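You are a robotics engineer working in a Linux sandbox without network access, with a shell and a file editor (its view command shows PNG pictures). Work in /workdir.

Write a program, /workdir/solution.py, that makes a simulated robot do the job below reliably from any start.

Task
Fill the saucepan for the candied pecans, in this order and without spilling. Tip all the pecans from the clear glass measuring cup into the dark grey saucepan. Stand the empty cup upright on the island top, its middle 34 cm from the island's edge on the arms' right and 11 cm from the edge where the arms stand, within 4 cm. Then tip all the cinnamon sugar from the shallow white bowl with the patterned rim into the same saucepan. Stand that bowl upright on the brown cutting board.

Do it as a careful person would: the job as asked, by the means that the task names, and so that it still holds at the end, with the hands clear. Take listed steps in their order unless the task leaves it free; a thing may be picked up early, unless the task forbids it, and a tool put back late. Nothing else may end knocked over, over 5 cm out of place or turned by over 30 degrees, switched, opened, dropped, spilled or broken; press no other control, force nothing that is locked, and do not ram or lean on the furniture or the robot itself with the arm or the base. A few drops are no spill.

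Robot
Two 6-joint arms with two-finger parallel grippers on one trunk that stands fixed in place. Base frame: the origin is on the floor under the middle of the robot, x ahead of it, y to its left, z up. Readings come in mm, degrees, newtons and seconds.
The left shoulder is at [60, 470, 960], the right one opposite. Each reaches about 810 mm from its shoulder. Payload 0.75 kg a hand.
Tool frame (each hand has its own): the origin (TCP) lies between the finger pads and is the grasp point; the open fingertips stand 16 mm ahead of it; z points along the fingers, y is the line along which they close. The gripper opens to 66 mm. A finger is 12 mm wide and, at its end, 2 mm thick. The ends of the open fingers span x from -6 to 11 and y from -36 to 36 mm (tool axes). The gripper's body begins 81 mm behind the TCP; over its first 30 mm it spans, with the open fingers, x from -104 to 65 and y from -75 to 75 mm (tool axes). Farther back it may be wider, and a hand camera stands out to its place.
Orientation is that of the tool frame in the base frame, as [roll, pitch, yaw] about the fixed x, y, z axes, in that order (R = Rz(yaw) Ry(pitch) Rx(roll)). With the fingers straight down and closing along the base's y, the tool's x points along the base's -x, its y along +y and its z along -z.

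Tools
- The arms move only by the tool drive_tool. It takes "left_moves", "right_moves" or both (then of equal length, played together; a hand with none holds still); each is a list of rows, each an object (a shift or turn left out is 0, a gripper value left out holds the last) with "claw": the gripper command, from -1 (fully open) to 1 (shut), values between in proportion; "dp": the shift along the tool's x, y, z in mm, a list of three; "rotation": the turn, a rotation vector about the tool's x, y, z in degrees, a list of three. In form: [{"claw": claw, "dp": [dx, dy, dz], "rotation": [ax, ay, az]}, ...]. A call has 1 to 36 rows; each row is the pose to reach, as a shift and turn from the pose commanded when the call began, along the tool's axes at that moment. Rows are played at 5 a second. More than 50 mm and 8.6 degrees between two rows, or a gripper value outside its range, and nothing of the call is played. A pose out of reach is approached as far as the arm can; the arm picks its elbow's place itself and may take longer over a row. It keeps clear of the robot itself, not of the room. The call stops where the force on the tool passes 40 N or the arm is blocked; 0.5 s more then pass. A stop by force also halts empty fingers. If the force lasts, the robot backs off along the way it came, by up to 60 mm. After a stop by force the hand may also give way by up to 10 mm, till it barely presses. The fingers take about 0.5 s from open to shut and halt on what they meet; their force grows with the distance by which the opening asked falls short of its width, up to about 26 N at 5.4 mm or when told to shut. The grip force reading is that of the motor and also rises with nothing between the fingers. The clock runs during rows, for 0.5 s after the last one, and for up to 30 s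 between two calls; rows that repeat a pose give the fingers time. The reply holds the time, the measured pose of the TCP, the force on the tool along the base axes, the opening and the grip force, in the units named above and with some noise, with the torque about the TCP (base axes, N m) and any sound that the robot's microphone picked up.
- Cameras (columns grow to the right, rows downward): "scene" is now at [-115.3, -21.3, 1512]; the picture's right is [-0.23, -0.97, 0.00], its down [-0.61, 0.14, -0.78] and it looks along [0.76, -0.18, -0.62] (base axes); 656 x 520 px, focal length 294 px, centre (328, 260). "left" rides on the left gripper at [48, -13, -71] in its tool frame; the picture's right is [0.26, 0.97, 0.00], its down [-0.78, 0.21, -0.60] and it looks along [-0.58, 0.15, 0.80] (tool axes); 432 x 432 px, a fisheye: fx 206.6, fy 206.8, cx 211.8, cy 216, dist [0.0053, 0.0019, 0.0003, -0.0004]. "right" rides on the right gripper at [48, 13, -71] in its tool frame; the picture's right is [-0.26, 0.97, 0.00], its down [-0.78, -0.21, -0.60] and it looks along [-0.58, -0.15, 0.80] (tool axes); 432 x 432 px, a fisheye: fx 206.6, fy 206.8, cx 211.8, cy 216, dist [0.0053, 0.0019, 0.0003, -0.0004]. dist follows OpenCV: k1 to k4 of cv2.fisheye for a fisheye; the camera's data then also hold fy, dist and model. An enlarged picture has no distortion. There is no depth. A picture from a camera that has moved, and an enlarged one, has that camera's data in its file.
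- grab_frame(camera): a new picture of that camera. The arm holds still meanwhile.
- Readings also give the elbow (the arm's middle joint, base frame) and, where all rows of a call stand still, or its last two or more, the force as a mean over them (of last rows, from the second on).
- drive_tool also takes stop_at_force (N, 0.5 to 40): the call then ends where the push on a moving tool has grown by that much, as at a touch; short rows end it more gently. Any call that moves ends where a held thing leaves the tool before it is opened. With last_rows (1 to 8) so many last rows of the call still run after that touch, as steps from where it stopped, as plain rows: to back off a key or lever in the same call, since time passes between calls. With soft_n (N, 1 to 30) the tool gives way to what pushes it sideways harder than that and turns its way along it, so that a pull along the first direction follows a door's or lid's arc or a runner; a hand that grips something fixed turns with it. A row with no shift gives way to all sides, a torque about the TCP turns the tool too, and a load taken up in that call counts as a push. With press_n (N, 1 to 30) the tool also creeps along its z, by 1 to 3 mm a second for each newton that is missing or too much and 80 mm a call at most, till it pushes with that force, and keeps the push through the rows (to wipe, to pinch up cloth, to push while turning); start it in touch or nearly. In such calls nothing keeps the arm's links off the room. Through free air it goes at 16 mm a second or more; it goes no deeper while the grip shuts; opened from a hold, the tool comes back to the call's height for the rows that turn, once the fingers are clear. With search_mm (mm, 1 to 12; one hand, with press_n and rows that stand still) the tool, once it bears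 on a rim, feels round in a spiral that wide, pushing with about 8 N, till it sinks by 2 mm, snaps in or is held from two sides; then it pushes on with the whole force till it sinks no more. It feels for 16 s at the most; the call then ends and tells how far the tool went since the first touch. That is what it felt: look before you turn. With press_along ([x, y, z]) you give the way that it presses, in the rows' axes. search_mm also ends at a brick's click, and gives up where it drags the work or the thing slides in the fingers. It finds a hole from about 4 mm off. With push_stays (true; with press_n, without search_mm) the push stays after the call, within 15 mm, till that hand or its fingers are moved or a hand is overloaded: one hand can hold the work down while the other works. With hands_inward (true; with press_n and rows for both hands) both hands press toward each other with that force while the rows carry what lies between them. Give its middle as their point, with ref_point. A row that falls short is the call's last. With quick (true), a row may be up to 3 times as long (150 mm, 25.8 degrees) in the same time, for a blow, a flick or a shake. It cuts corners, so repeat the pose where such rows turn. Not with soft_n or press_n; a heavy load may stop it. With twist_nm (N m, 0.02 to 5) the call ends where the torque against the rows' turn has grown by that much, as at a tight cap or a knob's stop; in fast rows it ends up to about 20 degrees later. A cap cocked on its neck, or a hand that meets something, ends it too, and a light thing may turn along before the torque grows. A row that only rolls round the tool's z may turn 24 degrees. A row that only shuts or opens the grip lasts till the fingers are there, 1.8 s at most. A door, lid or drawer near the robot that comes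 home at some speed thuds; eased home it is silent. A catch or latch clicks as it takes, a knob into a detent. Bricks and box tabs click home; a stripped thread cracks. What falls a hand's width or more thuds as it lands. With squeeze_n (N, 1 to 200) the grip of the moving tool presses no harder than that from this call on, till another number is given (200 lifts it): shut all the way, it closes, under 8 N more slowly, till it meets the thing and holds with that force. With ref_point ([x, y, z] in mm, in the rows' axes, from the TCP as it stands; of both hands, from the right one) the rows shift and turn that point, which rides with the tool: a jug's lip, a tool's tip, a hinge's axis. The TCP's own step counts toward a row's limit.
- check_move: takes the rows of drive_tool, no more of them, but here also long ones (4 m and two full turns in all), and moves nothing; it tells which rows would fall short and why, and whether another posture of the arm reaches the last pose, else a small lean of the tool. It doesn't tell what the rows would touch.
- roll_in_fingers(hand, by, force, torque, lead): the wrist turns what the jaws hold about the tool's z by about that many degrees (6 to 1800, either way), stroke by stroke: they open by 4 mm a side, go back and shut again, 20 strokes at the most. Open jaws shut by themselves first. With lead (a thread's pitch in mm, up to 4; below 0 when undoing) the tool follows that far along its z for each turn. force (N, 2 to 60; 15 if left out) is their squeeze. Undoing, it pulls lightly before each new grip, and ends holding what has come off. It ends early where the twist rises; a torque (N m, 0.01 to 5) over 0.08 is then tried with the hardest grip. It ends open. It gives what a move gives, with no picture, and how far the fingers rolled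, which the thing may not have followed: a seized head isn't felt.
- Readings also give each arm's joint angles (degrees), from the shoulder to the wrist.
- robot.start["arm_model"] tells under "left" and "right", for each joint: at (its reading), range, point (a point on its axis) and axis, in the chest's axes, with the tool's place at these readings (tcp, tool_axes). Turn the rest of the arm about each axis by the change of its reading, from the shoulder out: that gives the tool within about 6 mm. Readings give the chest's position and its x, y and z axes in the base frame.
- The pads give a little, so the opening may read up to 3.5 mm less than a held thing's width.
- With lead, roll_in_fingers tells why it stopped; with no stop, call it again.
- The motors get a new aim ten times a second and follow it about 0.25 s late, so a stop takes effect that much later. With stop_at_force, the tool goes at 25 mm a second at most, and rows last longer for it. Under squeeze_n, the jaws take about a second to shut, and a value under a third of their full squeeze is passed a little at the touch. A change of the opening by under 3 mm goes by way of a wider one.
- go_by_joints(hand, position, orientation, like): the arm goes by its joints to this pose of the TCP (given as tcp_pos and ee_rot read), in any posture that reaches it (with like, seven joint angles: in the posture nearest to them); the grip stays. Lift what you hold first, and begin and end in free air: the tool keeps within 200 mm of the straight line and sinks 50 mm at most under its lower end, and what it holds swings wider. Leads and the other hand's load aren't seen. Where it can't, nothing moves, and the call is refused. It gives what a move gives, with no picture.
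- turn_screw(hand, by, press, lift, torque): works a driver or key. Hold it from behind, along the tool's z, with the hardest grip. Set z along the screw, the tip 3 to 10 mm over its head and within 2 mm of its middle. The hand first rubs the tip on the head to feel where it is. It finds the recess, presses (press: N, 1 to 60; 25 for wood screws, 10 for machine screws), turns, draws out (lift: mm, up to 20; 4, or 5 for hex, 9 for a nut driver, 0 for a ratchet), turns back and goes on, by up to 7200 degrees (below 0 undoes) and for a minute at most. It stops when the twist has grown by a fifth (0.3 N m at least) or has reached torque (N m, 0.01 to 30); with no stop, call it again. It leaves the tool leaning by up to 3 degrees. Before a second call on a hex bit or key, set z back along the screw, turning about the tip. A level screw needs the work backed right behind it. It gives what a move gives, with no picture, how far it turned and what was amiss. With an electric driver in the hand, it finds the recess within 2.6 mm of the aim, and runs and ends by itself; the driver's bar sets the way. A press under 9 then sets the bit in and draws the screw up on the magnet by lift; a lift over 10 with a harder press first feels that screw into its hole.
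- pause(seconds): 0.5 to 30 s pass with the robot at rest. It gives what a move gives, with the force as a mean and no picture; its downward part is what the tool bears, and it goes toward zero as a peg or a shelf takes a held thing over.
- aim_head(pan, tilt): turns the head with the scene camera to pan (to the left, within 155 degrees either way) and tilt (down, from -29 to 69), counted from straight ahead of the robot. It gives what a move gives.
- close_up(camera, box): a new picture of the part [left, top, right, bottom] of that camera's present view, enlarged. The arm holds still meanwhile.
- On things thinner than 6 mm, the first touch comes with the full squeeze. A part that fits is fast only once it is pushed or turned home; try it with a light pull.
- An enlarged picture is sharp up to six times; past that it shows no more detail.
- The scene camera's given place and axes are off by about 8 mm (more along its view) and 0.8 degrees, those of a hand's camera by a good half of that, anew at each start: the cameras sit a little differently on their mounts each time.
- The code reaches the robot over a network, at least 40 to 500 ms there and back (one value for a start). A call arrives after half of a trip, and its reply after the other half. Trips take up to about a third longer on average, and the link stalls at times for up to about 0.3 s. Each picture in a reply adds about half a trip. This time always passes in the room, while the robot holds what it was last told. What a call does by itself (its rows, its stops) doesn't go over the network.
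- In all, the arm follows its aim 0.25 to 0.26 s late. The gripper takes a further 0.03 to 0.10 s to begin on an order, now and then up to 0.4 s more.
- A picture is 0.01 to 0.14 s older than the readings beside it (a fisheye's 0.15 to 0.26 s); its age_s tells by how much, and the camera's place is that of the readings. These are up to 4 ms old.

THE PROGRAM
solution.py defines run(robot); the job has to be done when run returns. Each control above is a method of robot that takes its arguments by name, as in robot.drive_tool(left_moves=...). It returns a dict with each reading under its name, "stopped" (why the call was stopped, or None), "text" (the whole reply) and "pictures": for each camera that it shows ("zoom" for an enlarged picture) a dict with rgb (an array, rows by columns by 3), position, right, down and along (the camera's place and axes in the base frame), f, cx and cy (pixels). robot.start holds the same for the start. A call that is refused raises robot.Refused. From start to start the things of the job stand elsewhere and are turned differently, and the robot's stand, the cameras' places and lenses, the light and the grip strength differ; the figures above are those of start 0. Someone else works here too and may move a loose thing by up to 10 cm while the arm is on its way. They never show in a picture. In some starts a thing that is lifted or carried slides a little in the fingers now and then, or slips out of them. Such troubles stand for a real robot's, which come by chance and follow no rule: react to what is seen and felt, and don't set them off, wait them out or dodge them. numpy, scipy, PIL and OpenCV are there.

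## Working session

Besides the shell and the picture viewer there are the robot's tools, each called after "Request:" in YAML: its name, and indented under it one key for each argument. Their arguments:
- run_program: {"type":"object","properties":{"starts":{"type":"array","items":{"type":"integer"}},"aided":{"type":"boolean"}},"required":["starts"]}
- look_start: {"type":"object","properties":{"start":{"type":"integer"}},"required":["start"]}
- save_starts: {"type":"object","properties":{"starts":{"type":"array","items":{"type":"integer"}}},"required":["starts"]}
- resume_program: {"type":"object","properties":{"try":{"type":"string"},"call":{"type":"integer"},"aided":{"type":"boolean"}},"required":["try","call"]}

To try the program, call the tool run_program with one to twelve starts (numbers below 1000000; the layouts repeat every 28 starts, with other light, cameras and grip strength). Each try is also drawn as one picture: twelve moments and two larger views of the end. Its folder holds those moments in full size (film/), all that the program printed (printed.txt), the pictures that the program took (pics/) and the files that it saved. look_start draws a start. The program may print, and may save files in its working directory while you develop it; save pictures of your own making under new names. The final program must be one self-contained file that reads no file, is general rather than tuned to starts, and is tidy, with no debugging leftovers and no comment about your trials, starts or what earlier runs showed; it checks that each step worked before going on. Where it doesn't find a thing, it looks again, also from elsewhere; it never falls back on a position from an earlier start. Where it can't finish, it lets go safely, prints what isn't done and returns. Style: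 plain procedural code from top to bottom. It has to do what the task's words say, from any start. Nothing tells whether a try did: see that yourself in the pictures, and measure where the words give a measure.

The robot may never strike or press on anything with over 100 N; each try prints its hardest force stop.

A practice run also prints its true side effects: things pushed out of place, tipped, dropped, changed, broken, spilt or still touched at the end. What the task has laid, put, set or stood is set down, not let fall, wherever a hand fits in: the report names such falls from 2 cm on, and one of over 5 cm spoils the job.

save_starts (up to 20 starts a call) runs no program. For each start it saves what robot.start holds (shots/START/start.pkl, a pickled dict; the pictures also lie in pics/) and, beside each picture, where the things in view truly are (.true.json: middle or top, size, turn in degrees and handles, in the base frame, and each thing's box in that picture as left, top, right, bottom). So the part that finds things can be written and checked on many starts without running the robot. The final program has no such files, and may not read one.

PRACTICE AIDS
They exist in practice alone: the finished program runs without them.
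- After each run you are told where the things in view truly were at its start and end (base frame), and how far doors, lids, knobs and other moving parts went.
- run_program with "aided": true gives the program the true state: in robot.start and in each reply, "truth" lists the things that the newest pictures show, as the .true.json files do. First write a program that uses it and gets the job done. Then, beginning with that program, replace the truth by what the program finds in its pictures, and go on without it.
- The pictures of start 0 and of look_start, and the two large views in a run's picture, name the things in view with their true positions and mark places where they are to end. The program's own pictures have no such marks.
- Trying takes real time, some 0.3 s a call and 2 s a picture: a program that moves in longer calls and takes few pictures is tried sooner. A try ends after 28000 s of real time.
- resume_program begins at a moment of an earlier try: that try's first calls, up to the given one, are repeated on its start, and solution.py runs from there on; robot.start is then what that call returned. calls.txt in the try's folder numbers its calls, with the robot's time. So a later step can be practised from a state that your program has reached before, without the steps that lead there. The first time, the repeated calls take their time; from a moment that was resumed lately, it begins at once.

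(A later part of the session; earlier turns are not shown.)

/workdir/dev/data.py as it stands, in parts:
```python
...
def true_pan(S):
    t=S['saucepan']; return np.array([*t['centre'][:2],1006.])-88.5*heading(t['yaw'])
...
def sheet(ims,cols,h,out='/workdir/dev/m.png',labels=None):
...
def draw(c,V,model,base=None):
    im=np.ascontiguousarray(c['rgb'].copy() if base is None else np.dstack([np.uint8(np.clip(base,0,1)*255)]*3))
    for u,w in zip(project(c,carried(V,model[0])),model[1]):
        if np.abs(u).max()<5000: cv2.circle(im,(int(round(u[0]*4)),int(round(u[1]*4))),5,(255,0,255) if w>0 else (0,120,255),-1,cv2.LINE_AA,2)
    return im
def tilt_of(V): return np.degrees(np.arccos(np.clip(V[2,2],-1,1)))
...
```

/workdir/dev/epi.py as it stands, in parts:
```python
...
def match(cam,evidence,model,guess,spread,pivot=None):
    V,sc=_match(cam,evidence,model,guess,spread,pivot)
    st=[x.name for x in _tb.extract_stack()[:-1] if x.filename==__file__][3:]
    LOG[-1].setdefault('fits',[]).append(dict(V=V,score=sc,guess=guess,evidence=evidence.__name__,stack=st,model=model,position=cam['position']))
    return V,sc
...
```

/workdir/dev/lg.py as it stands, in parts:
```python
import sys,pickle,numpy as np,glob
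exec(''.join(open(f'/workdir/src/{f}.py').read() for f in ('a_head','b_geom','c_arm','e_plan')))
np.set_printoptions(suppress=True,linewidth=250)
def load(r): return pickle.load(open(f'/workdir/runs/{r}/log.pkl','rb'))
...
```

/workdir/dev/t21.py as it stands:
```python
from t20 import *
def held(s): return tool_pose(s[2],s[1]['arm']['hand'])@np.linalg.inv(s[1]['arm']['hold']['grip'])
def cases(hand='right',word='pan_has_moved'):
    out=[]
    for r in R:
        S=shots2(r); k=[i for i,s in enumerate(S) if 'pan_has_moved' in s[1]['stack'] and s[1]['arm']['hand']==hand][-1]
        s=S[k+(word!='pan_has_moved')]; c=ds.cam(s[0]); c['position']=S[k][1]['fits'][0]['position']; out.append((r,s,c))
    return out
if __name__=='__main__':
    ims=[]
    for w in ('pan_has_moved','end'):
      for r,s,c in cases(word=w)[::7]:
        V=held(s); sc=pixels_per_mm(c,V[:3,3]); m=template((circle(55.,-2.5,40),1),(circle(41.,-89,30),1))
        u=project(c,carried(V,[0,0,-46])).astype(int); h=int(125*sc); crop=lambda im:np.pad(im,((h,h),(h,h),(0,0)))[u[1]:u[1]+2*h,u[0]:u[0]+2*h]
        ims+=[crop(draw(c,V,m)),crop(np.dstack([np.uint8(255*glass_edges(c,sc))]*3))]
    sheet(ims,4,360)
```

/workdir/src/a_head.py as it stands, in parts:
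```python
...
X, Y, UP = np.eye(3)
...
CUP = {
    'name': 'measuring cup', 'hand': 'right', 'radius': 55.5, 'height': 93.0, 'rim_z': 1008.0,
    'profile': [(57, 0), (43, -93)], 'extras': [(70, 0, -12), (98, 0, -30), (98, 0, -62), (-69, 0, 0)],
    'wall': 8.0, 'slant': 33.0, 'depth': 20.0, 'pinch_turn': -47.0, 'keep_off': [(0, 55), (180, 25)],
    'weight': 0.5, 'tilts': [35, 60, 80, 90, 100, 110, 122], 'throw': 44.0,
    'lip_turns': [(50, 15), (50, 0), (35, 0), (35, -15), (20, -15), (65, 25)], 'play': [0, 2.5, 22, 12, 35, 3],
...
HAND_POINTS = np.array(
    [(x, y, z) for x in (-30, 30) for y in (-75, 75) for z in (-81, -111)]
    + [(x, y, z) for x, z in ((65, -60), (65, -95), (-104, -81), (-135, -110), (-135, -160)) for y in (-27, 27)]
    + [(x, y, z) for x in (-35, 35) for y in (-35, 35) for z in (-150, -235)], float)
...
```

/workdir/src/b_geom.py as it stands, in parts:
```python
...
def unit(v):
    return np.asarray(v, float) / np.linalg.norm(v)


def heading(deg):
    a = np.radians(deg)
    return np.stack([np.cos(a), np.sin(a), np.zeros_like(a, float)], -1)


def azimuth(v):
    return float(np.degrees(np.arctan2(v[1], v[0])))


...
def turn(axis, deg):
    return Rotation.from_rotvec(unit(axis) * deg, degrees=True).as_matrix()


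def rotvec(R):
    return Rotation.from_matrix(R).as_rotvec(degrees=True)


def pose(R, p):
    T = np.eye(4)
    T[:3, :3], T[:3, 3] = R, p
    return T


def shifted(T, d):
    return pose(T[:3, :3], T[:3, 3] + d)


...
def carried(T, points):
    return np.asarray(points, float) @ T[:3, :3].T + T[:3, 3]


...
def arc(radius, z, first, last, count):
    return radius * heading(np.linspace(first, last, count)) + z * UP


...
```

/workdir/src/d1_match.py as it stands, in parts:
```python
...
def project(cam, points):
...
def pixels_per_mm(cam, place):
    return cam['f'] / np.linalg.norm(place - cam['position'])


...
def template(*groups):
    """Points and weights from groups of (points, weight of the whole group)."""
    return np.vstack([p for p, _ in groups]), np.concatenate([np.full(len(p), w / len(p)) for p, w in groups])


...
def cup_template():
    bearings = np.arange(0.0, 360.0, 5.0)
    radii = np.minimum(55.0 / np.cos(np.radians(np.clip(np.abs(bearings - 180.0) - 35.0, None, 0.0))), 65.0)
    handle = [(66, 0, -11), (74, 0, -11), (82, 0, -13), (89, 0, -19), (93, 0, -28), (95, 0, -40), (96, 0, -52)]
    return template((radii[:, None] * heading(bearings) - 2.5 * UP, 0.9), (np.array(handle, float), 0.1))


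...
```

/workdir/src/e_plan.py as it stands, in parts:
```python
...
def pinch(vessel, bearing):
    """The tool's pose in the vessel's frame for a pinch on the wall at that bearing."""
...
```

View /workdir/dev/m.png

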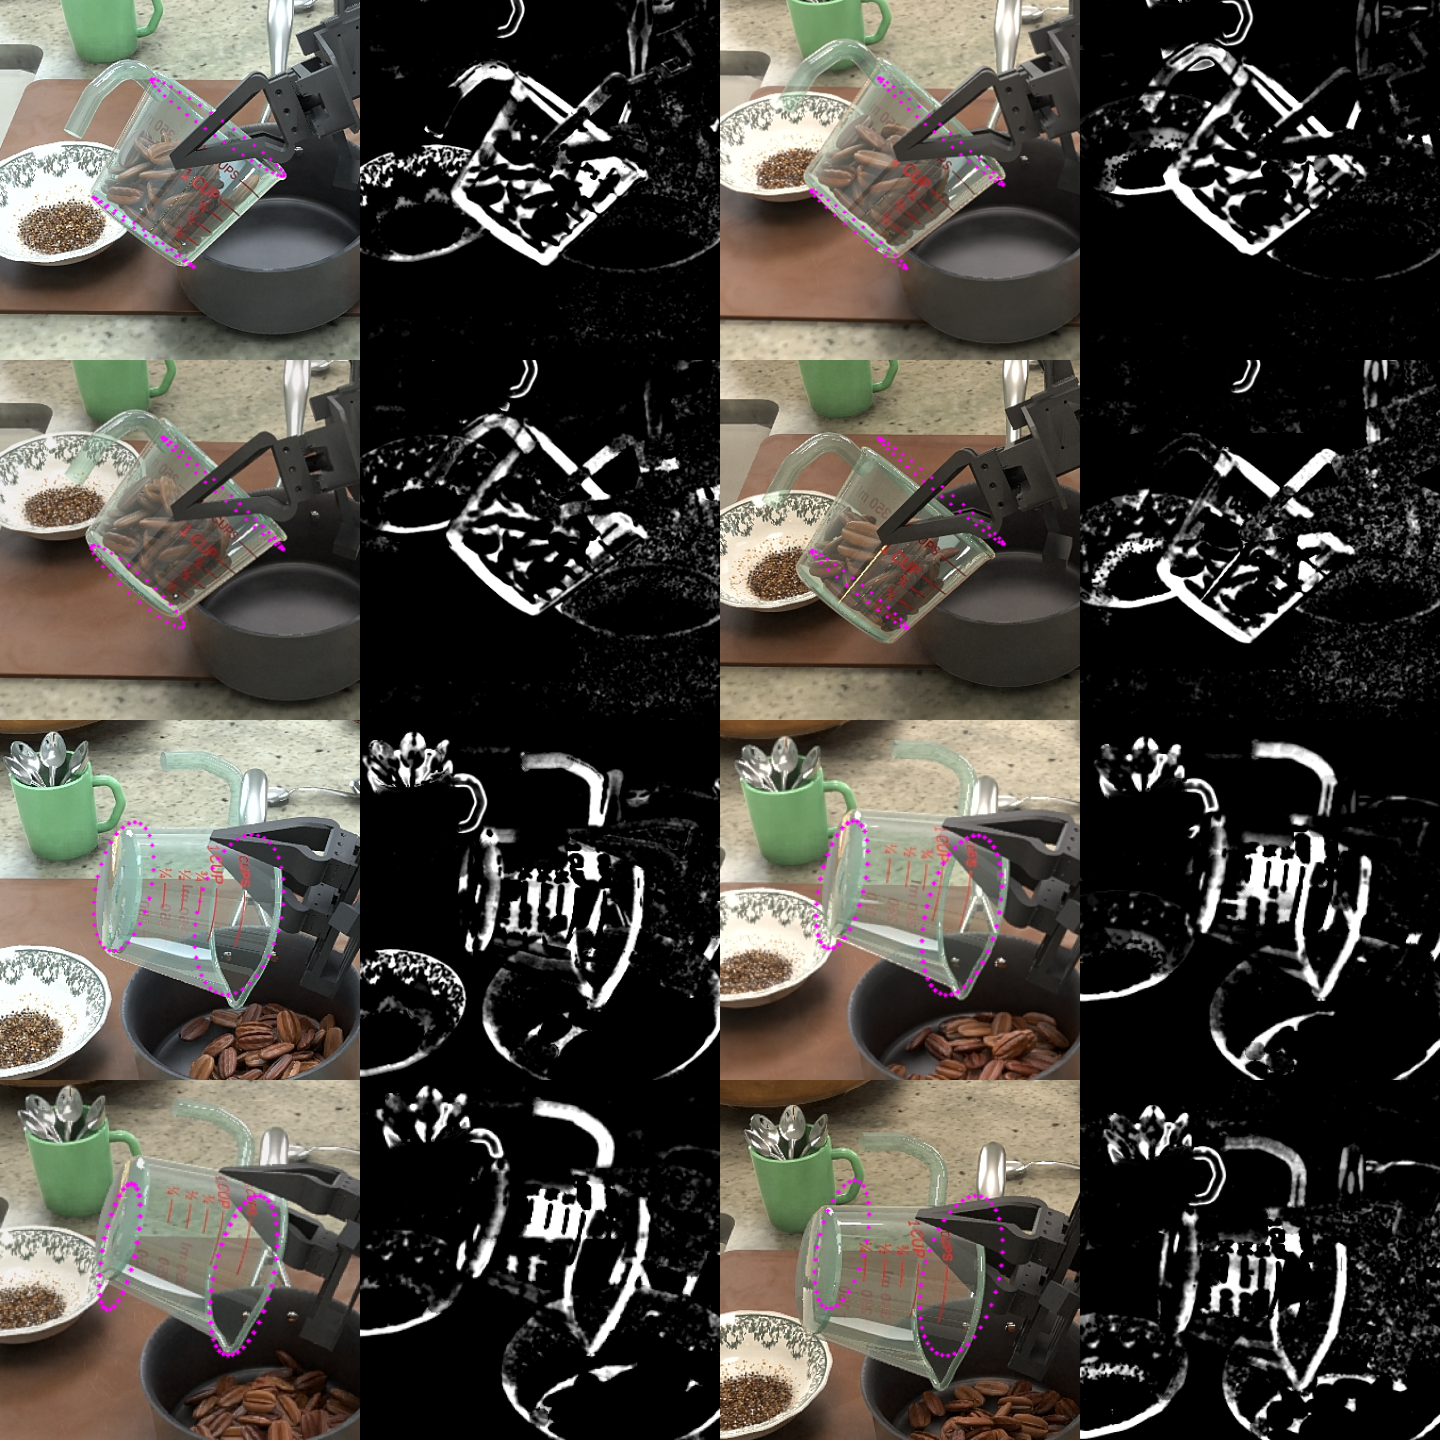

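```bash
cd /workdir/dev; cat > t22.py <<'E'
from t21 import *
def side_template(cam,V,neg=1.0):
    eye=carried(np.linalg.inv(V),cam['position']); b=azimuth(eye)
    def shell(d):
        walls=[np.linspace((55.+d)*heading(b+s)-8*UP,(43.+d)*heading(b+s)-85*UP,14) for s in(-90,90)]
        far=b if eye[2]>-20 else b+180
        return np.vstack(walls+[arc(41.+d,-90-d,far-85,far+85,18)])
    p,w=cup_template()
    return template((p[:72],0.35),(p[72:],0.1),(shell(0),0.55),(shell(7.),-0.55*neg))
def fit(s,c,spread,neg=1.0):
    V=held(s); m=side_template(c,V,neg); mid=carried(V,[0,0,-46.5]); ray=unit(mid-c['position']); r=unit(np.cross(ray,UP))
    F,sc=match(c,glass_edges,m,V,spread,pose(np.c_[r,np.cross(ray,r),ray],mid)); return V,F,sc,m,np.c_[r,np.cross(ray,r),ray]
if __name__=='__main__':
  for w in ('pan_has_moved','end'):
    E=[]; ims=[]
    for r,s,c in cases(word=w):
        V,F,sc,m,A=fit(s,c,eval(sys.argv[1]))
        t=s[3]['glass measuring cup']; true=np.array(t['centre'])-true_pan(s[3]); pan=s[4]
        e0=carried(V,[18.5,0,-46.5])-pan-true; e1=carried(F,[18.5,0,-46.5])-pan-true
        E.append(np.r_[e0@A,e1@A,e1,tilt_of(V)-t['tilt'],tilt_of(F)-t['tilt'],sc]); 
        if len(sys.argv)>2: print(r,E[-1].round(1))
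        scl=pixels_per_mm(c,V[:3,3]); u=project(c,carried(V,[0,0,-46])).astype(int); h=int(110*scl)
        ims.append(np.pad(draw(c,F,m),((h,h),(h,h),(0,0)))[u[1]:u[1]+2*h,u[0]:u[0]+2*h])
    E=np.array(E); print(w,'mean',E.mean(0).round(2)); print('std',E.std(0).round(2),'minscore',E[:,-1].min()); sheet(ims,7,220,out=f'/workdir/dev/m_{w[:3]}.png')
E
time python3 t22.py "[35,35,25,8,8,12]" v
```

```text
020_start0 [ 2.9  0.6  6.3  0.2 -3.1 -2.7 -0.  -0.2  4.1 -0.7  0.6  0.6]
020_start17 [  6.3  -3.6  14.1   4.8   0.2  36.8  28.3   3.3 -23.6   0.2  -1.9   0.6]
021_start1 [ -3.6  -1.5   8.    4.5  -2.7  22.4  20.1  -0.  -11.1  -0.2   1.    0.6]
021_start10 [  3.3 -12.2  10.5   6.    1.4  26.1  21.3  -0.7 -16.3   0.8  -0.2   0.5]
021_start2 [-6.2  3.7 10.9 -0.2 -6.2 12.3 13.2  2.7 -2.6 -0.7 -0.2  0.6]
021_start20 [-17.9  15.8   9.1   8.2  -3.3  35.   31.7  -2.8 -17.2  -3.8  -4.3   0.6]
021_start3 [-2.7  3.7 12.3  4.4 -5.9  5.2  8.6 -2.3  1.3 -2.7  1.7  0.6]
021_start30 [ 4.6  3.7 10.4  0.4 -9.  18.8 19.9  3.9 -5.  -1.1  3.2  0.5]
021_start31 [ 4.6  5.   9.1  8.4 -3.5 12.9 13.4 -6.1 -5.8 -3.   1.2  0.6]
021_start4 [ -0.7  -1.5   0.8   6.   -3.8  23.9  20.7  -5.7 -12.5   3.    0.9   0.5]
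021_start45 [  3.7  -6.   12.9   5.3  -2.7  31.3  26.2   2.5 -18.    0.9  -2.    0.7]
021_start5 [-1.4  3.   8.4  1.6 -5.8 11.  12.2  1.3 -2.5  0.8  1.9  0.5]
021_start6 [-10.3   3.1  11.7   5.6   0.7  11.8   9.8  -3.5  -7.9   0.2   0.    0.6]
021_start9 [-16.2  20.7  12.    8.6  -1.5  38.8  33.   -1.2 -22.1  -5.3  -0.6   0.5]
025_start31 [  4.2   4.4   9.8   9.1  -3.5  20.9  19.9  -4.8 -10.6  -2.5  -0.6   0.6]
025_start48 [-15.7  16.   13.1   5.5  -4.1  32.5  29.   -1.3 -16.2  -5.6  -0.3   0.6]
030_start60 [ -3.   -0.    3.6   2.4  -6.7  28.9  26.1  -2.4 -14.    1.6   1.1   0.6]
030_start63 [  0.3   0.    9.5   0.5  -5.9  31.8  27.6   6.5 -15.6   2.    3.5   0.5]
030_start64 [-3.7  7.9  3.4  2.8 -1.9  8.1  7.9 -1.  -3.7 -4.1 -1.   0.5]
030_start66 [ 10.3 -11.4  12.7   5.2   3.1  29.3  22.6   0.9 -19.6  -0.6   0.2   0.5]
030_start67 [-10.9  12.2   6.8   3.8  -5.7  14.3  15.2   0.1  -4.7  -4.   -0.1   0.6]
030_start68 [ 14.4 -10.2   9.    1.4  -2.9  33.3  27.    4.5 -19.4  -0.2   6.8   0.4]
030_start69 [-4.2  3.  -0.1 -0.3 -3.   8.   7.9  1.9 -2.6 -1.9  0.4  0.5]
030_start70 [  1.3  -3.2  11.9   0.9  -5.   27.3  23.9   5.  -13.1  -0.8   3.5   0.5]
030_start71 [-4.1  6.9  8.7 -3.4 -6.7 -3.3  1.   3.7  7.2  0.1 -1.5  0.5]
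030_start73 [ -3.6  -3.8  11.    4.7  -2.3  32.1  26.    2.9 -19.2   2.3   6.1   0.4]
030_start74 [  0.7  -2.6   6.8   5.5  -3.2  30.1  25.5  -0.6 -17.2   1.5   1.5   0.6]
030_start76 [-17.1  17.   10.8   6.2   2.5  19.9  15.6  -4.  -13.4  -4.6  -1.8   0.5]
pan_has_moved mean [ -2.31   2.53   9.05   3.86  -3.23  21.31  19.05   0.09 -10.77  -1.02   0.68   0.55]
std [ 7.98  8.2   3.54  3.08  2.83 11.63  8.84  3.28  8.03  2.35  2.34  0.06] minscore 0.44354008070234124
020_start0 [ -0.7   0.4   2.6   0.7   5.3  24.8  17.1   1.6 -18.7   7.7  -1.1   0.3]
020_start17 [  3.5  -0.8  10.9   3.8   0.4  22.9  19.4   1.  -12.9   1.2   4.    0.4]
021_start1 [ -4.8  -1.9   3.6   3.8   1.2  21.8  18.   -0.9 -12.9   6.3   0.5   0.4]
021_start10 [  6.7 -18.4  12.    3.4  -0.9  35.6  31.4   3.2 -16.7   8.4  -0.1   0.4]
021_start2 [-13.7   2.6   1.8  -0.5   2.4  14.4  10.3   1.8 -10.2   8.1  -1.1   0.3]
021_start20 [-32.5   8.7  -7.    2.2   3.2  18.6  14.4  -1.  -12.4   5.    0.2   0.3]
021_start3 [-11.5   2.3   2.    2.5  -4.9   4.7   6.9  -1.2   1.5   3.8   1.1   0.4]
021_start30 [-3.4  5.   0.6  1.  -4.  -4.9 -1.6 -1.3  6.1  5.5 -1.4  0.4]
021_start31 [-0.2 14.1  2.9  4.2  1.  10.9  8.9 -2.9 -7.1 -3.4  0.8  0.4]
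021_start4 [-1.6 -5.3 -1.2  4.2 -2.9 16.3 14.8 -4.7 -7.1 15.6  5.1  0.4]
021_start45 [ 0.2 -1.4 10.9  4.  -3.6 12.5 13.1 -0.8 -3.8  2.4  5.1  0.3]
021_start5 [-7.6  4.1  1.   2.1 -1.9  7.7  7.6 -0.9 -2.9  7.4  0.3  0.4]
021_start6 [-15.2 -11.4   3.1  -0.4  -2.7  15.8  14.4   2.3  -6.7   4.8  -1.2   0.4]
021_start9 [-34.6  24.   -9.6  -0.3   3.6   7.5   4.1   0.9  -7.2   0.9  -0.8   0.4]
025_start31 [-2.2 12.7  2.6  4.2  1.4  8.7  6.9 -3.1 -6.2 -3.3  1.6  0.4]
025_start48 [-29.1  13.1  -2.7   1.3   0.2  18.4  15.4  -0.  -10.2   3.6   0.8   0.4]
030_start60 [ -4.1  -0.2  -3.6   3.4  -0.2  20.2  16.3  -3.7 -11.9   9.7   0.9   0.3]
030_start63 [-6.4 11.3  5.1  3.9 -3.8  6.2  7.9 -2.5 -0.3  7.5  4.3  0.3]
030_start64 [ -9.4  10.5  -2.5  -0.1   4.8  12.9   7.8   1.5 -11.2   2.6  -1.7   0.3]
030_start66 [ 15.8 -15.2  14.5   3.8   4.2  42.1  34.3   4.3 -24.6   2.2   1.9   0.4]
030_start67 [-19.3  12.2  -3.6  -0.1   0.8  -6.   -5.2  -0.9   2.8   5.   -2.    0.3]
030_start68 [ 15.3 -13.3  10.2   3.5   4.   33.3  25.3   0.5 -22.3   6.3  -0.5   0.3]
030_start69 [ -6.4  -0.3  -4.5   2.8   4.2  21.2  15.4  -0.7 -15.4   6.   -0.2   0.4]
030_start70 [-2.9 -3.2  7.1  2.2 -4.1  6.7  8.1 -0.8 -0.5  4.9  2.8  0.4]
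030_start71 [-9.9 -0.1  1.8 -3.2  1.  -7.6 -7.2  2.1  3.6  3.5 -1.7  0.4]
030_start73 [ -4.2  -6.2  10.1   3.6  -0.9  18.5  16.    0.5 -10.    5.5   1.5   0.4]
030_start74 [-0.7  0.9  5.   4.7 -1.5 15.5 14.5 -2.1 -7.1  6.3  4.4  0.4]
030_start76 [-29.4  14.2  -4.    0.2   3.8  14.3  10.1   0.5 -10.8  -0.4  -1.2   0.4]
end mean [-7.44  2.07  2.47  2.18  0.35 14.75 12.3  -0.26 -8.39  4.75  0.78  0.36]
std [12.38  9.76  5.99  1.96  3.03 11.31  9.06  2.07  7.43  3.81  2.12  0.03] minscore 0.3205015506019517
real	0m21.584s
user	0m24.646s
sys	0m2.998s
```

```bash
cd /workdir/dev; python3 - <<'E'
import pickle,glob,re
for r in sorted(glob.glob('/workdir/runs/030_*'))+sorted(glob.glob('/workdir/runs/021_start31')):
    L=pickle.load(open(r+'/log.pkl','rb'))
    print(r[-11:],[(d['n'],d['stack'][-4:-2],re.findall(r'.*sound.*',d['text'])) for d in L if 'sound' in d['text']])
print([k for k in L[30].keys()])
E
python3 lg.py 030_start70 24 52; ls ../runs/030_start70 ../runs/030_start70/film; sed -n 30,45p ../runs/030_start70/calls.txt | cut -c1-200
```

```text
030_start60 []
030_start63 []
030_start64 []
030_start66 []
030_start67 []
030_start68 []
030_start69 []
030_start70 []
030_start71 []
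030_start73 []
030_start74 []
030_start76 []
021_start31 []
['stopped', 'time_s', 'left_tcp_pos', 'left_ee_rot', 'left_ft_force', 'left_ft_torque', 'left_gripper_width', 'left_grip_force', 'left_joint angles', 'left_elbow', 'right_tcp_pos', 'right_ee_rot', 'right_ft_force', 'right_ft_torque', 'right_gripper_width', 'right_grip_force', 'right_joint angles', 'right_elbow', "right joints allow a turn about the tool's z of", 'chest position', 'chest axes', 'head pan, tilt', 'truth', 'n', 'call', 'stack', 'args', 'pics', 'text', 'arm']
24 t25 empty_into_pan>tip_out p[ 269   20 1136] sag[-1.8  1.6 -0.5  2.3] F[-15 -16 -13] w7.2 V[ 289   49 1107] y-47 t34 z[1018 1196] PAN[548  47 988] y0   
25    pic right empty_into_pan>tip_out>measure_grip  [0.79 [ 322   39 1129] yaw140 tilt35] d18 y1 h4 t1 s-9
26 t29 empty_into_pan>tip_out p[ 341   91 1152] sag[-1.9  1.6 -0.4  3.7] F[-17 -19 -11] w7.2 V[ 360  122 1124] y-76 t59 z[1022 1226]   
27    pic right empty_into_pan>tip_out>measure_grip  [0.75 [ 393   95 1128] yaw113 tilt58] d17 y2 h2 t1 s-8
28    pic zoom empty_into_pan>tip_out>pan_has_moved  [0.43 [ 445   58 1006] yaw0 tilt0] [0.43 [ 445   58 1006] yaw0 tilt0]
29 t33 empty_into_pan>tip_out p[ 376   95 1133] sag[-0.2  1.7  0.5  4.8] F[14 14 -2] w7.2 V[ 389  125 1101] y-123 t78 z[ 998 1205]   
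30 t41 empty_into_pan>tip_out p[ 443   50 1140] sag[-0.2  1.7  0.5  4.8] F[5 6 1] w7.0 V[ 447   90 1119] y-176 t116 z[1017 1221]   
31 t44 empty_into_pan>tip_out p[ 442   50 1141] sag[-0.2  1.7  0.5  4.8] F[-4 -4 -7] w7.0 V[ 448   89 1120] y-176 t114 z[1017 1222]   
32 t46 empty_into_pan>tip_out p[ 442   50 1142] sag[-0.2  1.7  0.5  4.8] F[-3 -3 -7] w7.0 V[ 448   89 1120] y-176 t114 z[1018 1223]   
33    pic zoom empty_into_pan>tip_out 
34 t48 empty_into_pan>tip_out p[ 376   53 1144] sag[-0.2  1.7  0.5  4.8] F[ 4  4 -4] w7.0 V[ 369   90 1122] y-156 t114 z[1020 1225]   
35 t49 empty_into_pan>tip_out p[ 370   48 1173] sag[-0.2  1.7  0.5  4.8] F[  1   0 -13] w7.0 V[ 362   85 1151] y-156 t114 z[1049 1253]   
36 t54 empty_into_pan>tip_out p[ 266   18 1137] sag[-0.2  1.7  0.5  4.8] F[  2   1 -13] w6.8 V[ 285   49 1110] y-43 t36 z[1022 1198]   
37 t55 empty_into_pan>tip_out p[ 266   18 1138] sag[-0.2  1.7  0.5  4.8] F[8 9 1] w6.8 V[ 284   49 1110] y-43 t36 z[1022 1198]   
38 t59 empty_into_pan>tip_out p[ 433 -178 1110] sag[-0.2  1.7  0.5  4.8] F[16 10  4] w6.8 V[ 475 -177 1086] y-77 t5 z[1032 1141]   
39    pic right empty_into_pan>measure_grip  [0.73 [ 484 -194 1130] yaw107 tilt7] d18 y1 h1 t7 s-9
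40    pic right empty_into_pan>is_empty 
41 t62 set_down p[ 362 -175 1110] sag[-0.8  1.2 -0.6  2.1] F[13 12  2] w6.8 V[ 403 -179 1084] y-80 t1 z[1037 1132]   
42 t64 set_down p[ 357 -181 1014] sag[-3.   1.8 -0.4  2.8] F[0 1 4] w6.8 V[ 398 -185  988] y-80 t1 z[ 940 1035]   
43 t64 set_down>settle p[ 360 -179 1010] sag[-1.4  1.  -0.6  1.2] F[-9 -8 -6] w6.8 V[ 401 -183  984] y-80 t1 z[ 936 1032]   
44 t66 set_down>feel_for_surface p[ 359 -178 1002] sag[-2.9  1.1 -0.7  3.3] F[1 2 4] w6.8 V[ 399 -182  976] y-80 t1 z[ 929 1024]   
45 t66 set_down>feel_for_surface p[ 358 -179  994] sag[-2.9  1.1 -0.7  3.3] F[0 0 4] w6.8 V[ 399 -183  968] y-80 t1 z[ 921 1016]   
46 t68 set_down>feel_for_surface p[ 360 -179  988] sag[-2.9  1.1 -0.7  3.3] F[0 2 5] w6.8 V[ 400 -183  962] y-80 t1 z[ 914 1009]   
47 t68 set_down>feel_for_surface p[ 361 -177  987] sag[-2.9  1.1 -0.7  3.3] F[ 0  1 15] w6.8 V[ 402 -181  962] y-80 t0 z[ 915 1008]   
48 t69 set_down>withdraw p[ 361 -177  987] sag[ 0.   0.6 -0.3  0. ] F[-4 -3 -7] w6.8 V[ 402 -181  962] y-80 t0 z[ 915 1008]   
49 t71 set_down>withdraw>set_claw p[ 361 -177  987] sag[ 0.   0.6 -0.3  0. ] F[4 4 4] w32.8 V[ 402 -181  961] y-80 t0 z[ 915 1008]   
50 t73 set_down>withdraw p[ 358 -178 1012] sag[ 0.   0.6 -0.3  0. ] F[  1  -1 -11] w32.8 V[ 402 -181  961] y-80 t0 z[ 915 1008]   
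51 t74 set_down>withdraw p[ 351 -174 1047] sag[-1.7  0.7  0.2  3.3] F[ 1  0 -9] w32.8 V[ 402 -181  961] y-80 t0 z[ 915 1008]   
52 t75 set_down>withdraw p[ 354 -177 1099] sag[-2.5  0.8  0.4  2. ] F[ 1  2 -9] w32.8 V[ 402 -181  961] y-80 t0 z[ 915 1008]   
../runs/030_start70:
calls.txt
film
film.png
inspect_left.pkl
inspect_left.png
inspect_right.pkl
inspect_right.png
log.pkl
pics
printed.txt
solution.py

../runs/030_start70/film:
00_0s.png
01_8s.png
02_19s.png
03_41s.png
04_59s.png
05_71s.png
06_79s.png
07_91s.png
08_110s.png
09_138s.png
10_154s.png
11_173s.png
30 41.2 s drive_tool
31 44.4 s drive_tool
32 46.0 s pause
33 46.1 s close_up
34 47.7 s drive_tool
35 48.9 s drive_tool
36 54.4 s drive_tool
37 55.1 s drive_tool
38 59.3 s drive_tool
39 59.4 s grab_frame
40 59.8 s grab_frame
41 61.5 s drive_tool
42 63.5 s drive_tool
43 64.5 s drive_tool
44 65.5 s drive_tool
45 66.5 s drive_tool
```

```bash
cd /workdir/runs/030_start70; python3 - <<'E'
import cv2,numpy as np
a=[cv2.imread(f) for f in ('film/03_41s.png','film/04_59s.png','film/06_79s.png','pics/039_zoom.png','inspect_right.png','inspect_left.png')]
print([i.shape for i in a])
a=[cv2.resize(i,(int(i.shape[1]*420/i.shape[0]),420)) for i in a]
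w=max(i.shape[1] for i in a); W=np.zeros((840,3*w,3),np.uint8)
for k,i in enumerate(a): W[k//3*420:k//3*420+420,k%3*w:k%3*w+i.shape[1]]=i
cv2.imwrite('/workdir/dev/m.png',W)
E
```

```text
[(400, 640, 3), (400, 640, 3), (400, 640, 3), (520, 656, 3), (432, 432, 3), (432, 432, 3)]
```

View /workdir/dev/m.png

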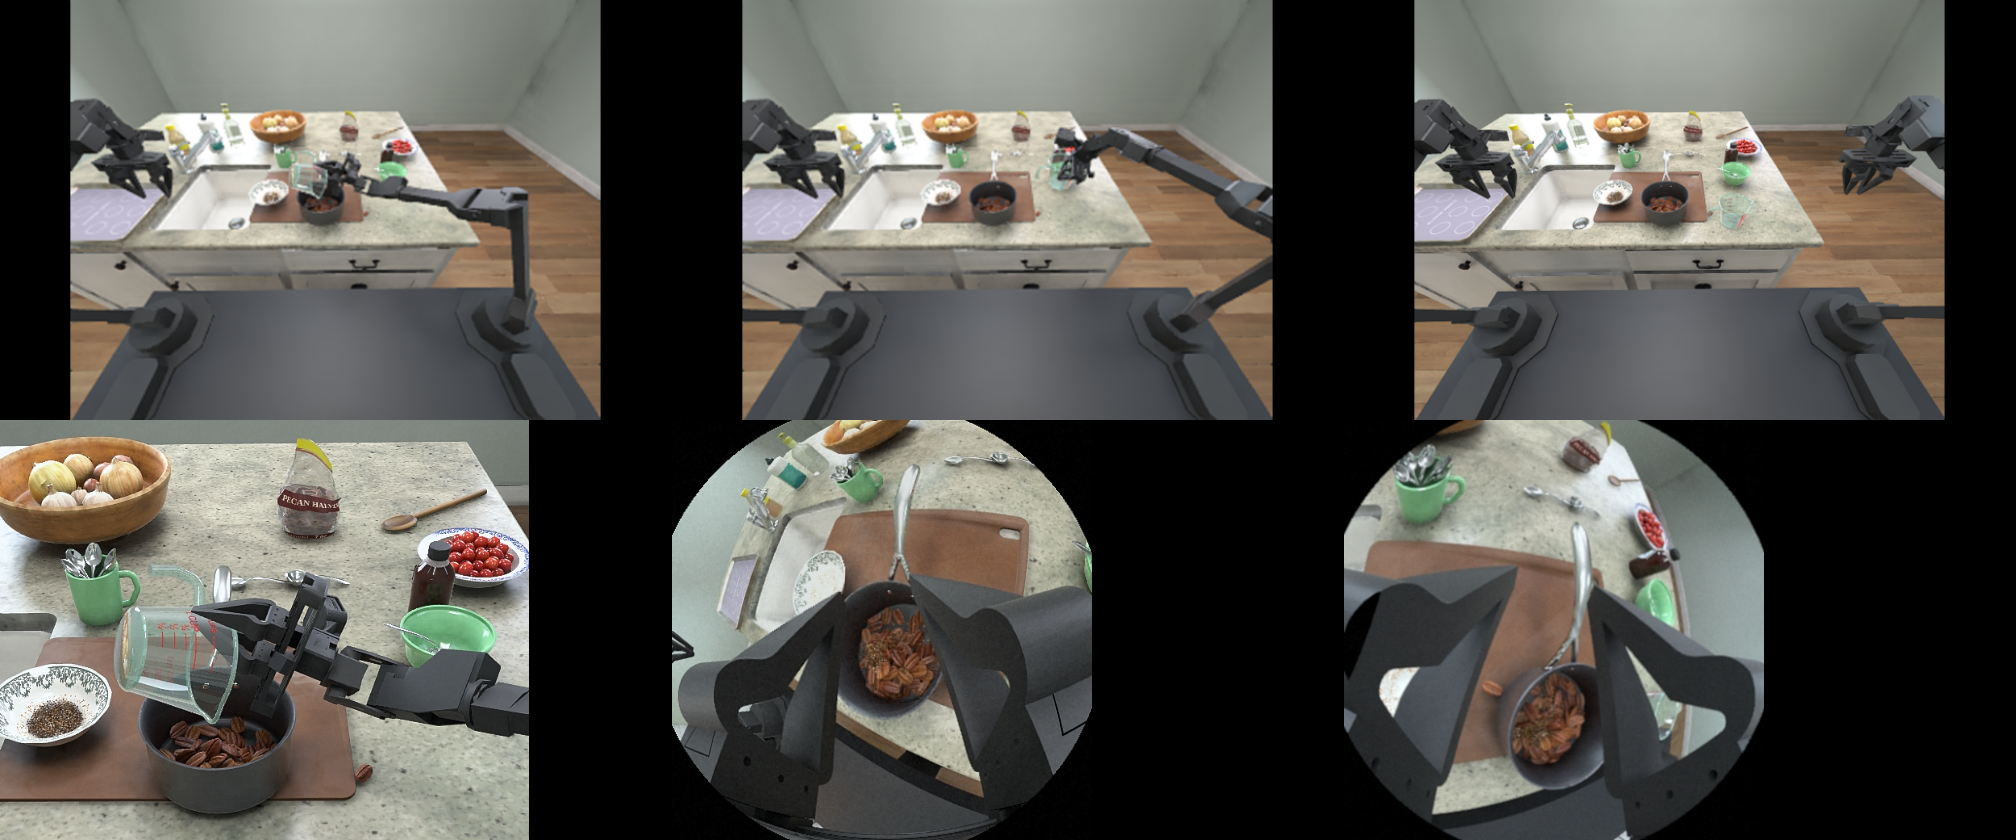

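```bash
cd /workdir/dev; cat > t23.py <<'E'
exec(''.join(open(f'/workdir/src/{f}.py').read() for f in ('a_head','b_geom','c_arm','e_plan')))
np.set_printoptions(suppress=True,linewidth=200)
v=CUP; b=63; G=pinch(v,b)
for tilt in (105,115,125):
  print('tilt',tilt)
  for lt in (-30,-15,0,15,30,45,60,75,90):
    lb=b+180-lt; tipped=turn(Y,tilt)@turn(UP,-lb); V=pose(tipped,-tipped@(v['radius']*heading(lb)))
    P=carried(V@G,HAND_POINTS); o=np.argsort(P[:,2])[:4]
    print(' lt',lt,'tcp',(V@G)[:3,3].round(),'z',(V@G)[:3,2].round(2),' '.join('%s->%s'%(HAND_POINTS[i].astype(int).tolist(),P[i].round().astype(int).tolist()) for i in o).replace(', ',','))
E
python3 t23.py; python3 - <<'E'
import pickle,glob
for r in sorted(glob.glob('/workdir/runs/030_*')):
    L=pickle.load(open(r+'/log.pkl','rb')); print([d['arm']['hold']['bearing'] for d in L if d['call']=='pause' and d['arm']['hold']],end=' ')
E
```

```text
tilt 105
 lt -30 tcp [  6.  30. 101.] z [-0.9   0.41 -0.15] [-135,-27,-110]->[161,74,28] [-30,-75,-81]->[86,-18,33] [-135,-27,-160]->[206,54,36] [-30,-75,-111]->[113,-30,38]
 lt -15 tcp [  8.  18. 107.] z [-0.87  0.5  -0.03] [-30,-75,-81]->[84,-17,29] [-30,-75,-111]->[110,-32,30] [30,-75,-81]->[55,-66,46] [30,-75,-111]->[81,-81,47]
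 lt 0 tcp [  9.   4. 110.] z [-0.83  0.54  0.1 ] [-30,-75,-111]->[108,-31,22] [-30,-75,-81]->[83,-15,25] [30,-75,-111]->[76,-81,26] [30,-75,-81]->[51,-65,29]
 lt 15 tcp [  9.  -9. 109.] z [-0.79  0.56  0.24] [30,-75,-111]->[71,-76,6] [30,-75,-81]->[47,-59,13] [35,-35,-235]->[171,-159,14] [-30,-75,-111]->[106,-28,14]
 lt 30 tcp [  8. -23. 105.] z [-0.76  0.53  0.38] [35,-35,-235]->[160,-154,-26] [30,-75,-111]->[66,-65,-12] [-35,-35,-235]->[205,-106,-3] [30,-75,-81]->[43,-49,-1]
 lt 45 tcp [  6. -34.  98.] z [-0.72  0.47  0.51] [35,-35,-235]->[150,-138,-63] [-35,-35,-235]->[198,-101,-29] [30,-75,-111]->[62,-50,-27] [35,-35,-150]->[89,-99,-20]
 lt 60 tcp [  3. -43.  88.] z [-0.7   0.37  0.61] [35,-35,-235]->[141,-114,-95] [35,35,-235]->[141,-174,-59] [-35,-35,-235]->[192,-89,-54] [35,-35,-150]->[82,-82,-43]
 lt 75 tcp [ -0. -50.  76.] z [-0.67  0.25  0.69] [35,-35,-235]->[135,-81,-120] [35,35,-235]->[130,-148,-100] [-35,-35,-235]->[186,-71,-74] [35,-35,-150]->[78,-59,-61]
 lt 90 tcp [ -4. -53.  63.] z [-0.66  0.12  0.74] [35,-35,-235]->[131,-43,-136] [35,35,-235]->[121,-112,-133] [-35,-35,-235]->[182,-48,-89] [-35,35,-235]->[173,-117,-87]
tilt 115
 lt -30 tcp [24. 30. 98.] z [-0.91  0.41  0.01] [-135,-27,-160]->[209,54,-1] [-135,-27,-110]->[163,74,0] [-104,-27,-81]->[127,63,17] [-30,-75,-111]->[117,-30,18]
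 lt -15 tcp [ 27.  18. 104.] z [-0.86  0.5   0.12] [-30,-75,-111]->[114,-32,10] [-135,-27,-160]->[214,44,11] [-30,-75,-81]->[88,-17,14] [-135,-27,-110]->[171,68,17]
 lt 0 tcp [ 28.   4. 106.] z [-0.8   0.54  0.25] [-30,-75,-111]->[111,-31,3] [-35,-35,-235]->[224,-94,10] [-30,-75,-81]->[86,-15,10] [30,-75,-111]->[79,-81,12]
 lt 15 tcp [ 27.  -9. 106.] z [-0.74  0.56  0.38] [35,-35,-235]->[170,-159,-16] [-35,-35,-235]->[213,-104,-14] [30,-75,-111]->[71,-76,-6] [-30,-75,-111]->[107,-28,-4]
 lt 30 tcp [ 26. -23. 102.] z [-0.68  0.53  0.51] [35,-35,-235]->[153,-154,-54] [-35,-35,-235]->[202,-106,-39] [30,-75,-111]->[63,-65,-23] [35,-35,-150]->[95,-109,-11]
 lt 45 tcp [ 23. -34.  95.] z [-0.62  0.47  0.63] [35,-35,-235]->[137,-138,-89] [-35,-35,-235]->[190,-101,-63] [35,35,-235]->[149,-188,-40] [30,-75,-111]->[56,-50,-37]
 lt 60 tcp [ 18. -43.  86.] z [-0.58  0.37  0.73] [35,-35,-235]->[123,-114,-119] [-35,-35,-235]->[180,-89,-86] [35,35,-235]->[129,-174,-83] [35,-35,-150]->[74,-82,-57]
 lt 75 tcp [ 13. -50.  75.] z [-0.54  0.25  0.8 ] [35,-35,-235]->[112,-81,-142] [35,35,-235]->[111,-148,-121] [-35,-35,-235]->[171,-71,-105] [-35,35,-235]->[169,-138,-85]
 lt 90 tcp [  7. -53.  63.] z [-0.52  0.12  0.84] [35,-35,-235]->[105,-43,-157] [35,35,-235]->[96,-112,-152] [-35,-35,-235]->[164,-48,-119] [-35,35,-235]->[155,-117,-115]
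tilt 125
 lt -30 tcp [41. 30. 92.] z [-0.89  0.41  0.17] [-135,-27,-160]->[206,54,-37] [-135,-27,-110]->[161,74,-28] [-104,-27,-81]->[128,63,-5] [-30,-75,-111]->[119,-30,-3]
 lt -15 tcp [44. 18. 98.] z [-0.83  0.5   0.27] [-135,-27,-160]->[213,44,-26] [-135,-27,-110]->[172,68,-13] [-35,-35,-235]->[236,-79,-11] [-30,-75,-111]->[114,-32,-10]
 lt 0 tcp [ 46.   4. 100.] z [-0.75  0.54  0.38] [-35,-35,-235]->[223,-94,-29] [-135,-27,-160]->[219,30,-18] [-30,-75,-111]->[109,-31,-17] [35,-35,-235]->[189,-153,-12]
 lt 15 tcp [45. -9. 99.] z [-0.66  0.56  0.5 ] [-35,-35,-235]->[208,-104,-51] [35,-35,-235]->[165,-159,-46] [-30,-75,-111]->[105,-28,-23] [30,-75,-111]->[68,-76,-19]
 lt 30 tcp [ 43. -23.  96.] z [-0.58  0.53  0.62] [35,-35,-235]->[141,-154,-79] [-35,-35,-235]->[192,-106,-73] [30,-75,-111]->[58,-65,-34] [-30,-75,-111]->[101,-24,-28]
 lt 45 tcp [ 39. -34.  90.] z [-0.51  0.47  0.72] [35,-35,-235]->[119,-138,-111] [-35,-35,-235]->[176,-101,-95] [35,35,-235]->[139,-188,-65] [-35,35,-235]->[196,-150,-50]
 lt 60 tcp [ 33. -43.  81.] z [-0.44  0.37  0.81] [35,-35,-235]->[100,-114,-138] [-35,-35,-235]->[162,-89,-116] [35,35,-235]->[112,-174,-104] [-35,35,-235]->[174,-149,-82]
 lt 75 tcp [ 26. -50.  71.] z [-0.4   0.25  0.88] [35,-35,-235]->[86,-81,-159] [35,35,-235]->[88,-148,-139] [-35,-35,-235]->[150,-71,-133] [-35,35,-235]->[152,-138,-113]
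 lt 90 tcp [ 18. -53.  60.] z [-0.37  0.12  0.92] [35,-35,-235]->[76,-43,-172] [35,35,-235]->[68,-112,-167] [-35,-35,-235]->[141,-48,-146] [-35,35,-235]->[133,-117,-140]
[57, 150] [66, 156] [57, 156] [60, 159] [60, 156] [57, 153] [57, 156] [63, 156] [63, 156] [66, 162] [60, 156] [57, 150] 
```

```bash
cd /workdir/dev; cat > t24.py <<'E'
from t22 import *
import t22
def run_(sp,neg=1.0,show=False):
  C={}
  for w in ('pan_has_moved','end'):
    E=[]; ims=[]
    for r,s,c in cases(word=w):
        V,F,sc,m,A=fit(s,c,sp,neg)
        t=s[3]['glass measuring cup']; true=np.array(t['centre'])-true_pan(s[3]); pan=s[4]
        e0=carried(V,[18.5,0,-46.5])-pan-true; e1=carried(F,[18.5,0,-46.5])-pan-true
        C[r,w]=(V,F); V0,F0=C[r,'pan_has_moved']; P=V@np.linalg.inv(V0)@F0; P2=shifted(V,carried(F0,[0,0,-30])-carried(V0,[0,0,-30]))
        e2=carried(P,[18.5,0,-46.5])-pan-true; e3=carried(P2,[18.5,0,-46.5])-pan-true
        E.append(np.r_[e0,e1,e2,e3,tilt_of(V)-t['tilt'],tilt_of(F)-t['tilt'],tilt_of(P)-t['tilt'],rotvec(V[:3,:3].T@F[:3,:3]),sc]); 
        scl=pixels_per_mm(c,V[:3,3]); u=project(c,carried(V,[0,0,-46])).astype(int); h=int(110*scl)
        ims.append(np.pad(draw(c,F,m),((h,h),(h,h),(0,0)))[u[1]:u[1]+2*h,u[0]:u[0]+2*h])
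    E=np.array(E); print(sp,neg,w); print(' mean',E.mean(0).round(1)); print(' std ',E.std(0).round(1),'minscore',E[:,-1].min().round(2)); sheet(ims[::2],7,260,out=f'/workdir/dev/m_{w[:3]}.png')
print('raw xyz | fit xyz | tool-frame carry xyz | world shift carry xyz | tilt raw, fit, carry | rot')
run_([40,40,0,0,0,10]); run_([40,40,0,7,7,10],0.5); run_([40,40,0,7,7,10])
cv2.imwrite('m.png',np.vstack([cv2.imread('m_pan.png'),cv2.imread('m_end.png')]))
E
python3 t24.py
```

```text
raw xyz | fit xyz | tool-frame carry xyz | world shift carry xyz | tilt raw, fit, carry | rot
[40, 40, 0, 0, 0, 10] 1.0 pan_has_moved
 mean [ 5.1  3.6 -7.7  8.6 -1.4 -4.4  8.6 -1.4 -4.4  8.1 -1.5 -5.  -1.   0.4  0.4 -1.5 -1.6  0.1  0.5]
 std  [6.8 6.9 6.8 3.2 4.7 3.8 3.2 4.7 3.8 3.4 4.7 4.  2.3 2.4 2.4 1.9 2.2 0.3 0.1] minscore 0.36
[40, 40, 0, 0, 0, 10] 1.0 end
 mean [-0.   7.8 -3.   2.7 -1.  -0.6  0.9  1.8 -6.4  3.   2.6 -0.4  4.7  2.5  4.7 -0.7  2.3 -1.2  0.3]
 std  [10.9 11.1  6.3  6.5  5.   6.6  8.5  4.2 10.2  5.4  6.6  5.4  3.8  3.8  3.8  1.4  3.7  2.1  0. ] minscore 0.21
[40, 40, 0, 7, 7, 10] 0.5 pan_has_moved
 mean [ 5.1  3.6 -7.7  9.3 -1.5 -3.4  9.3 -1.5 -3.4  9.  -1.5 -3.8 -1.  -0.2 -0.2 -1.  -0.9  0.3  0.5]
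 std  [6.8 6.9 6.8 3.2 3.5 3.4 3.2 3.5 3.4 3.6 3.8 3.7 2.3 1.8 1.8 2.8 2.3 4.3 0.1] minscore 0.46
[40, 40, 0, 7, 7, 10] 0.5 end
 mean [-0.   7.8 -3.   3.7 -1.3 -1.   1.9  1.2 -6.8  3.9  2.7  0.8  4.7  1.1  4.6 -4.   0.8 -4.2  0.4]
 std  [10.9 11.1  6.3  5.9  3.4  3.6  7.9  3.7 10.8  5.5  5.7  5.3  3.8  2.6  3.8  3.7  3.   2.9  0. ] minscore 0.31
[40, 40, 0, 7, 7, 10] 1.0 pan_has_moved
 mean [ 5.1  3.6 -7.7  9.1 -1.7 -4.   9.1 -1.7 -4.   8.8 -1.7 -4.4 -1.   0.1  0.1 -0.6 -1.1 -0.2  0.5]
 std  [6.8 6.9 6.8 3.4 3.6 3.5 3.4 3.6 3.5 3.6 3.8 3.6 2.3 1.8 1.8 2.6 2.  4.6 0.1] minscore 0.4
[40, 40, 0, 7, 7, 10] 1.0 end
 mean [-0.   7.8 -3.   3.2 -1.2 -1.3  1.4  1.3 -6.9  3.7  2.5  0.2  4.7  0.8  4.9 -4.1  1.  -3.5  0.3]
 std  [10.9 11.1  6.3  5.9  3.4  3.5  7.1  3.7 10.7  5.2  6.   5.2  3.8  2.7  3.7  3.7  3.   3.6  0. ] minscore 0.3
```

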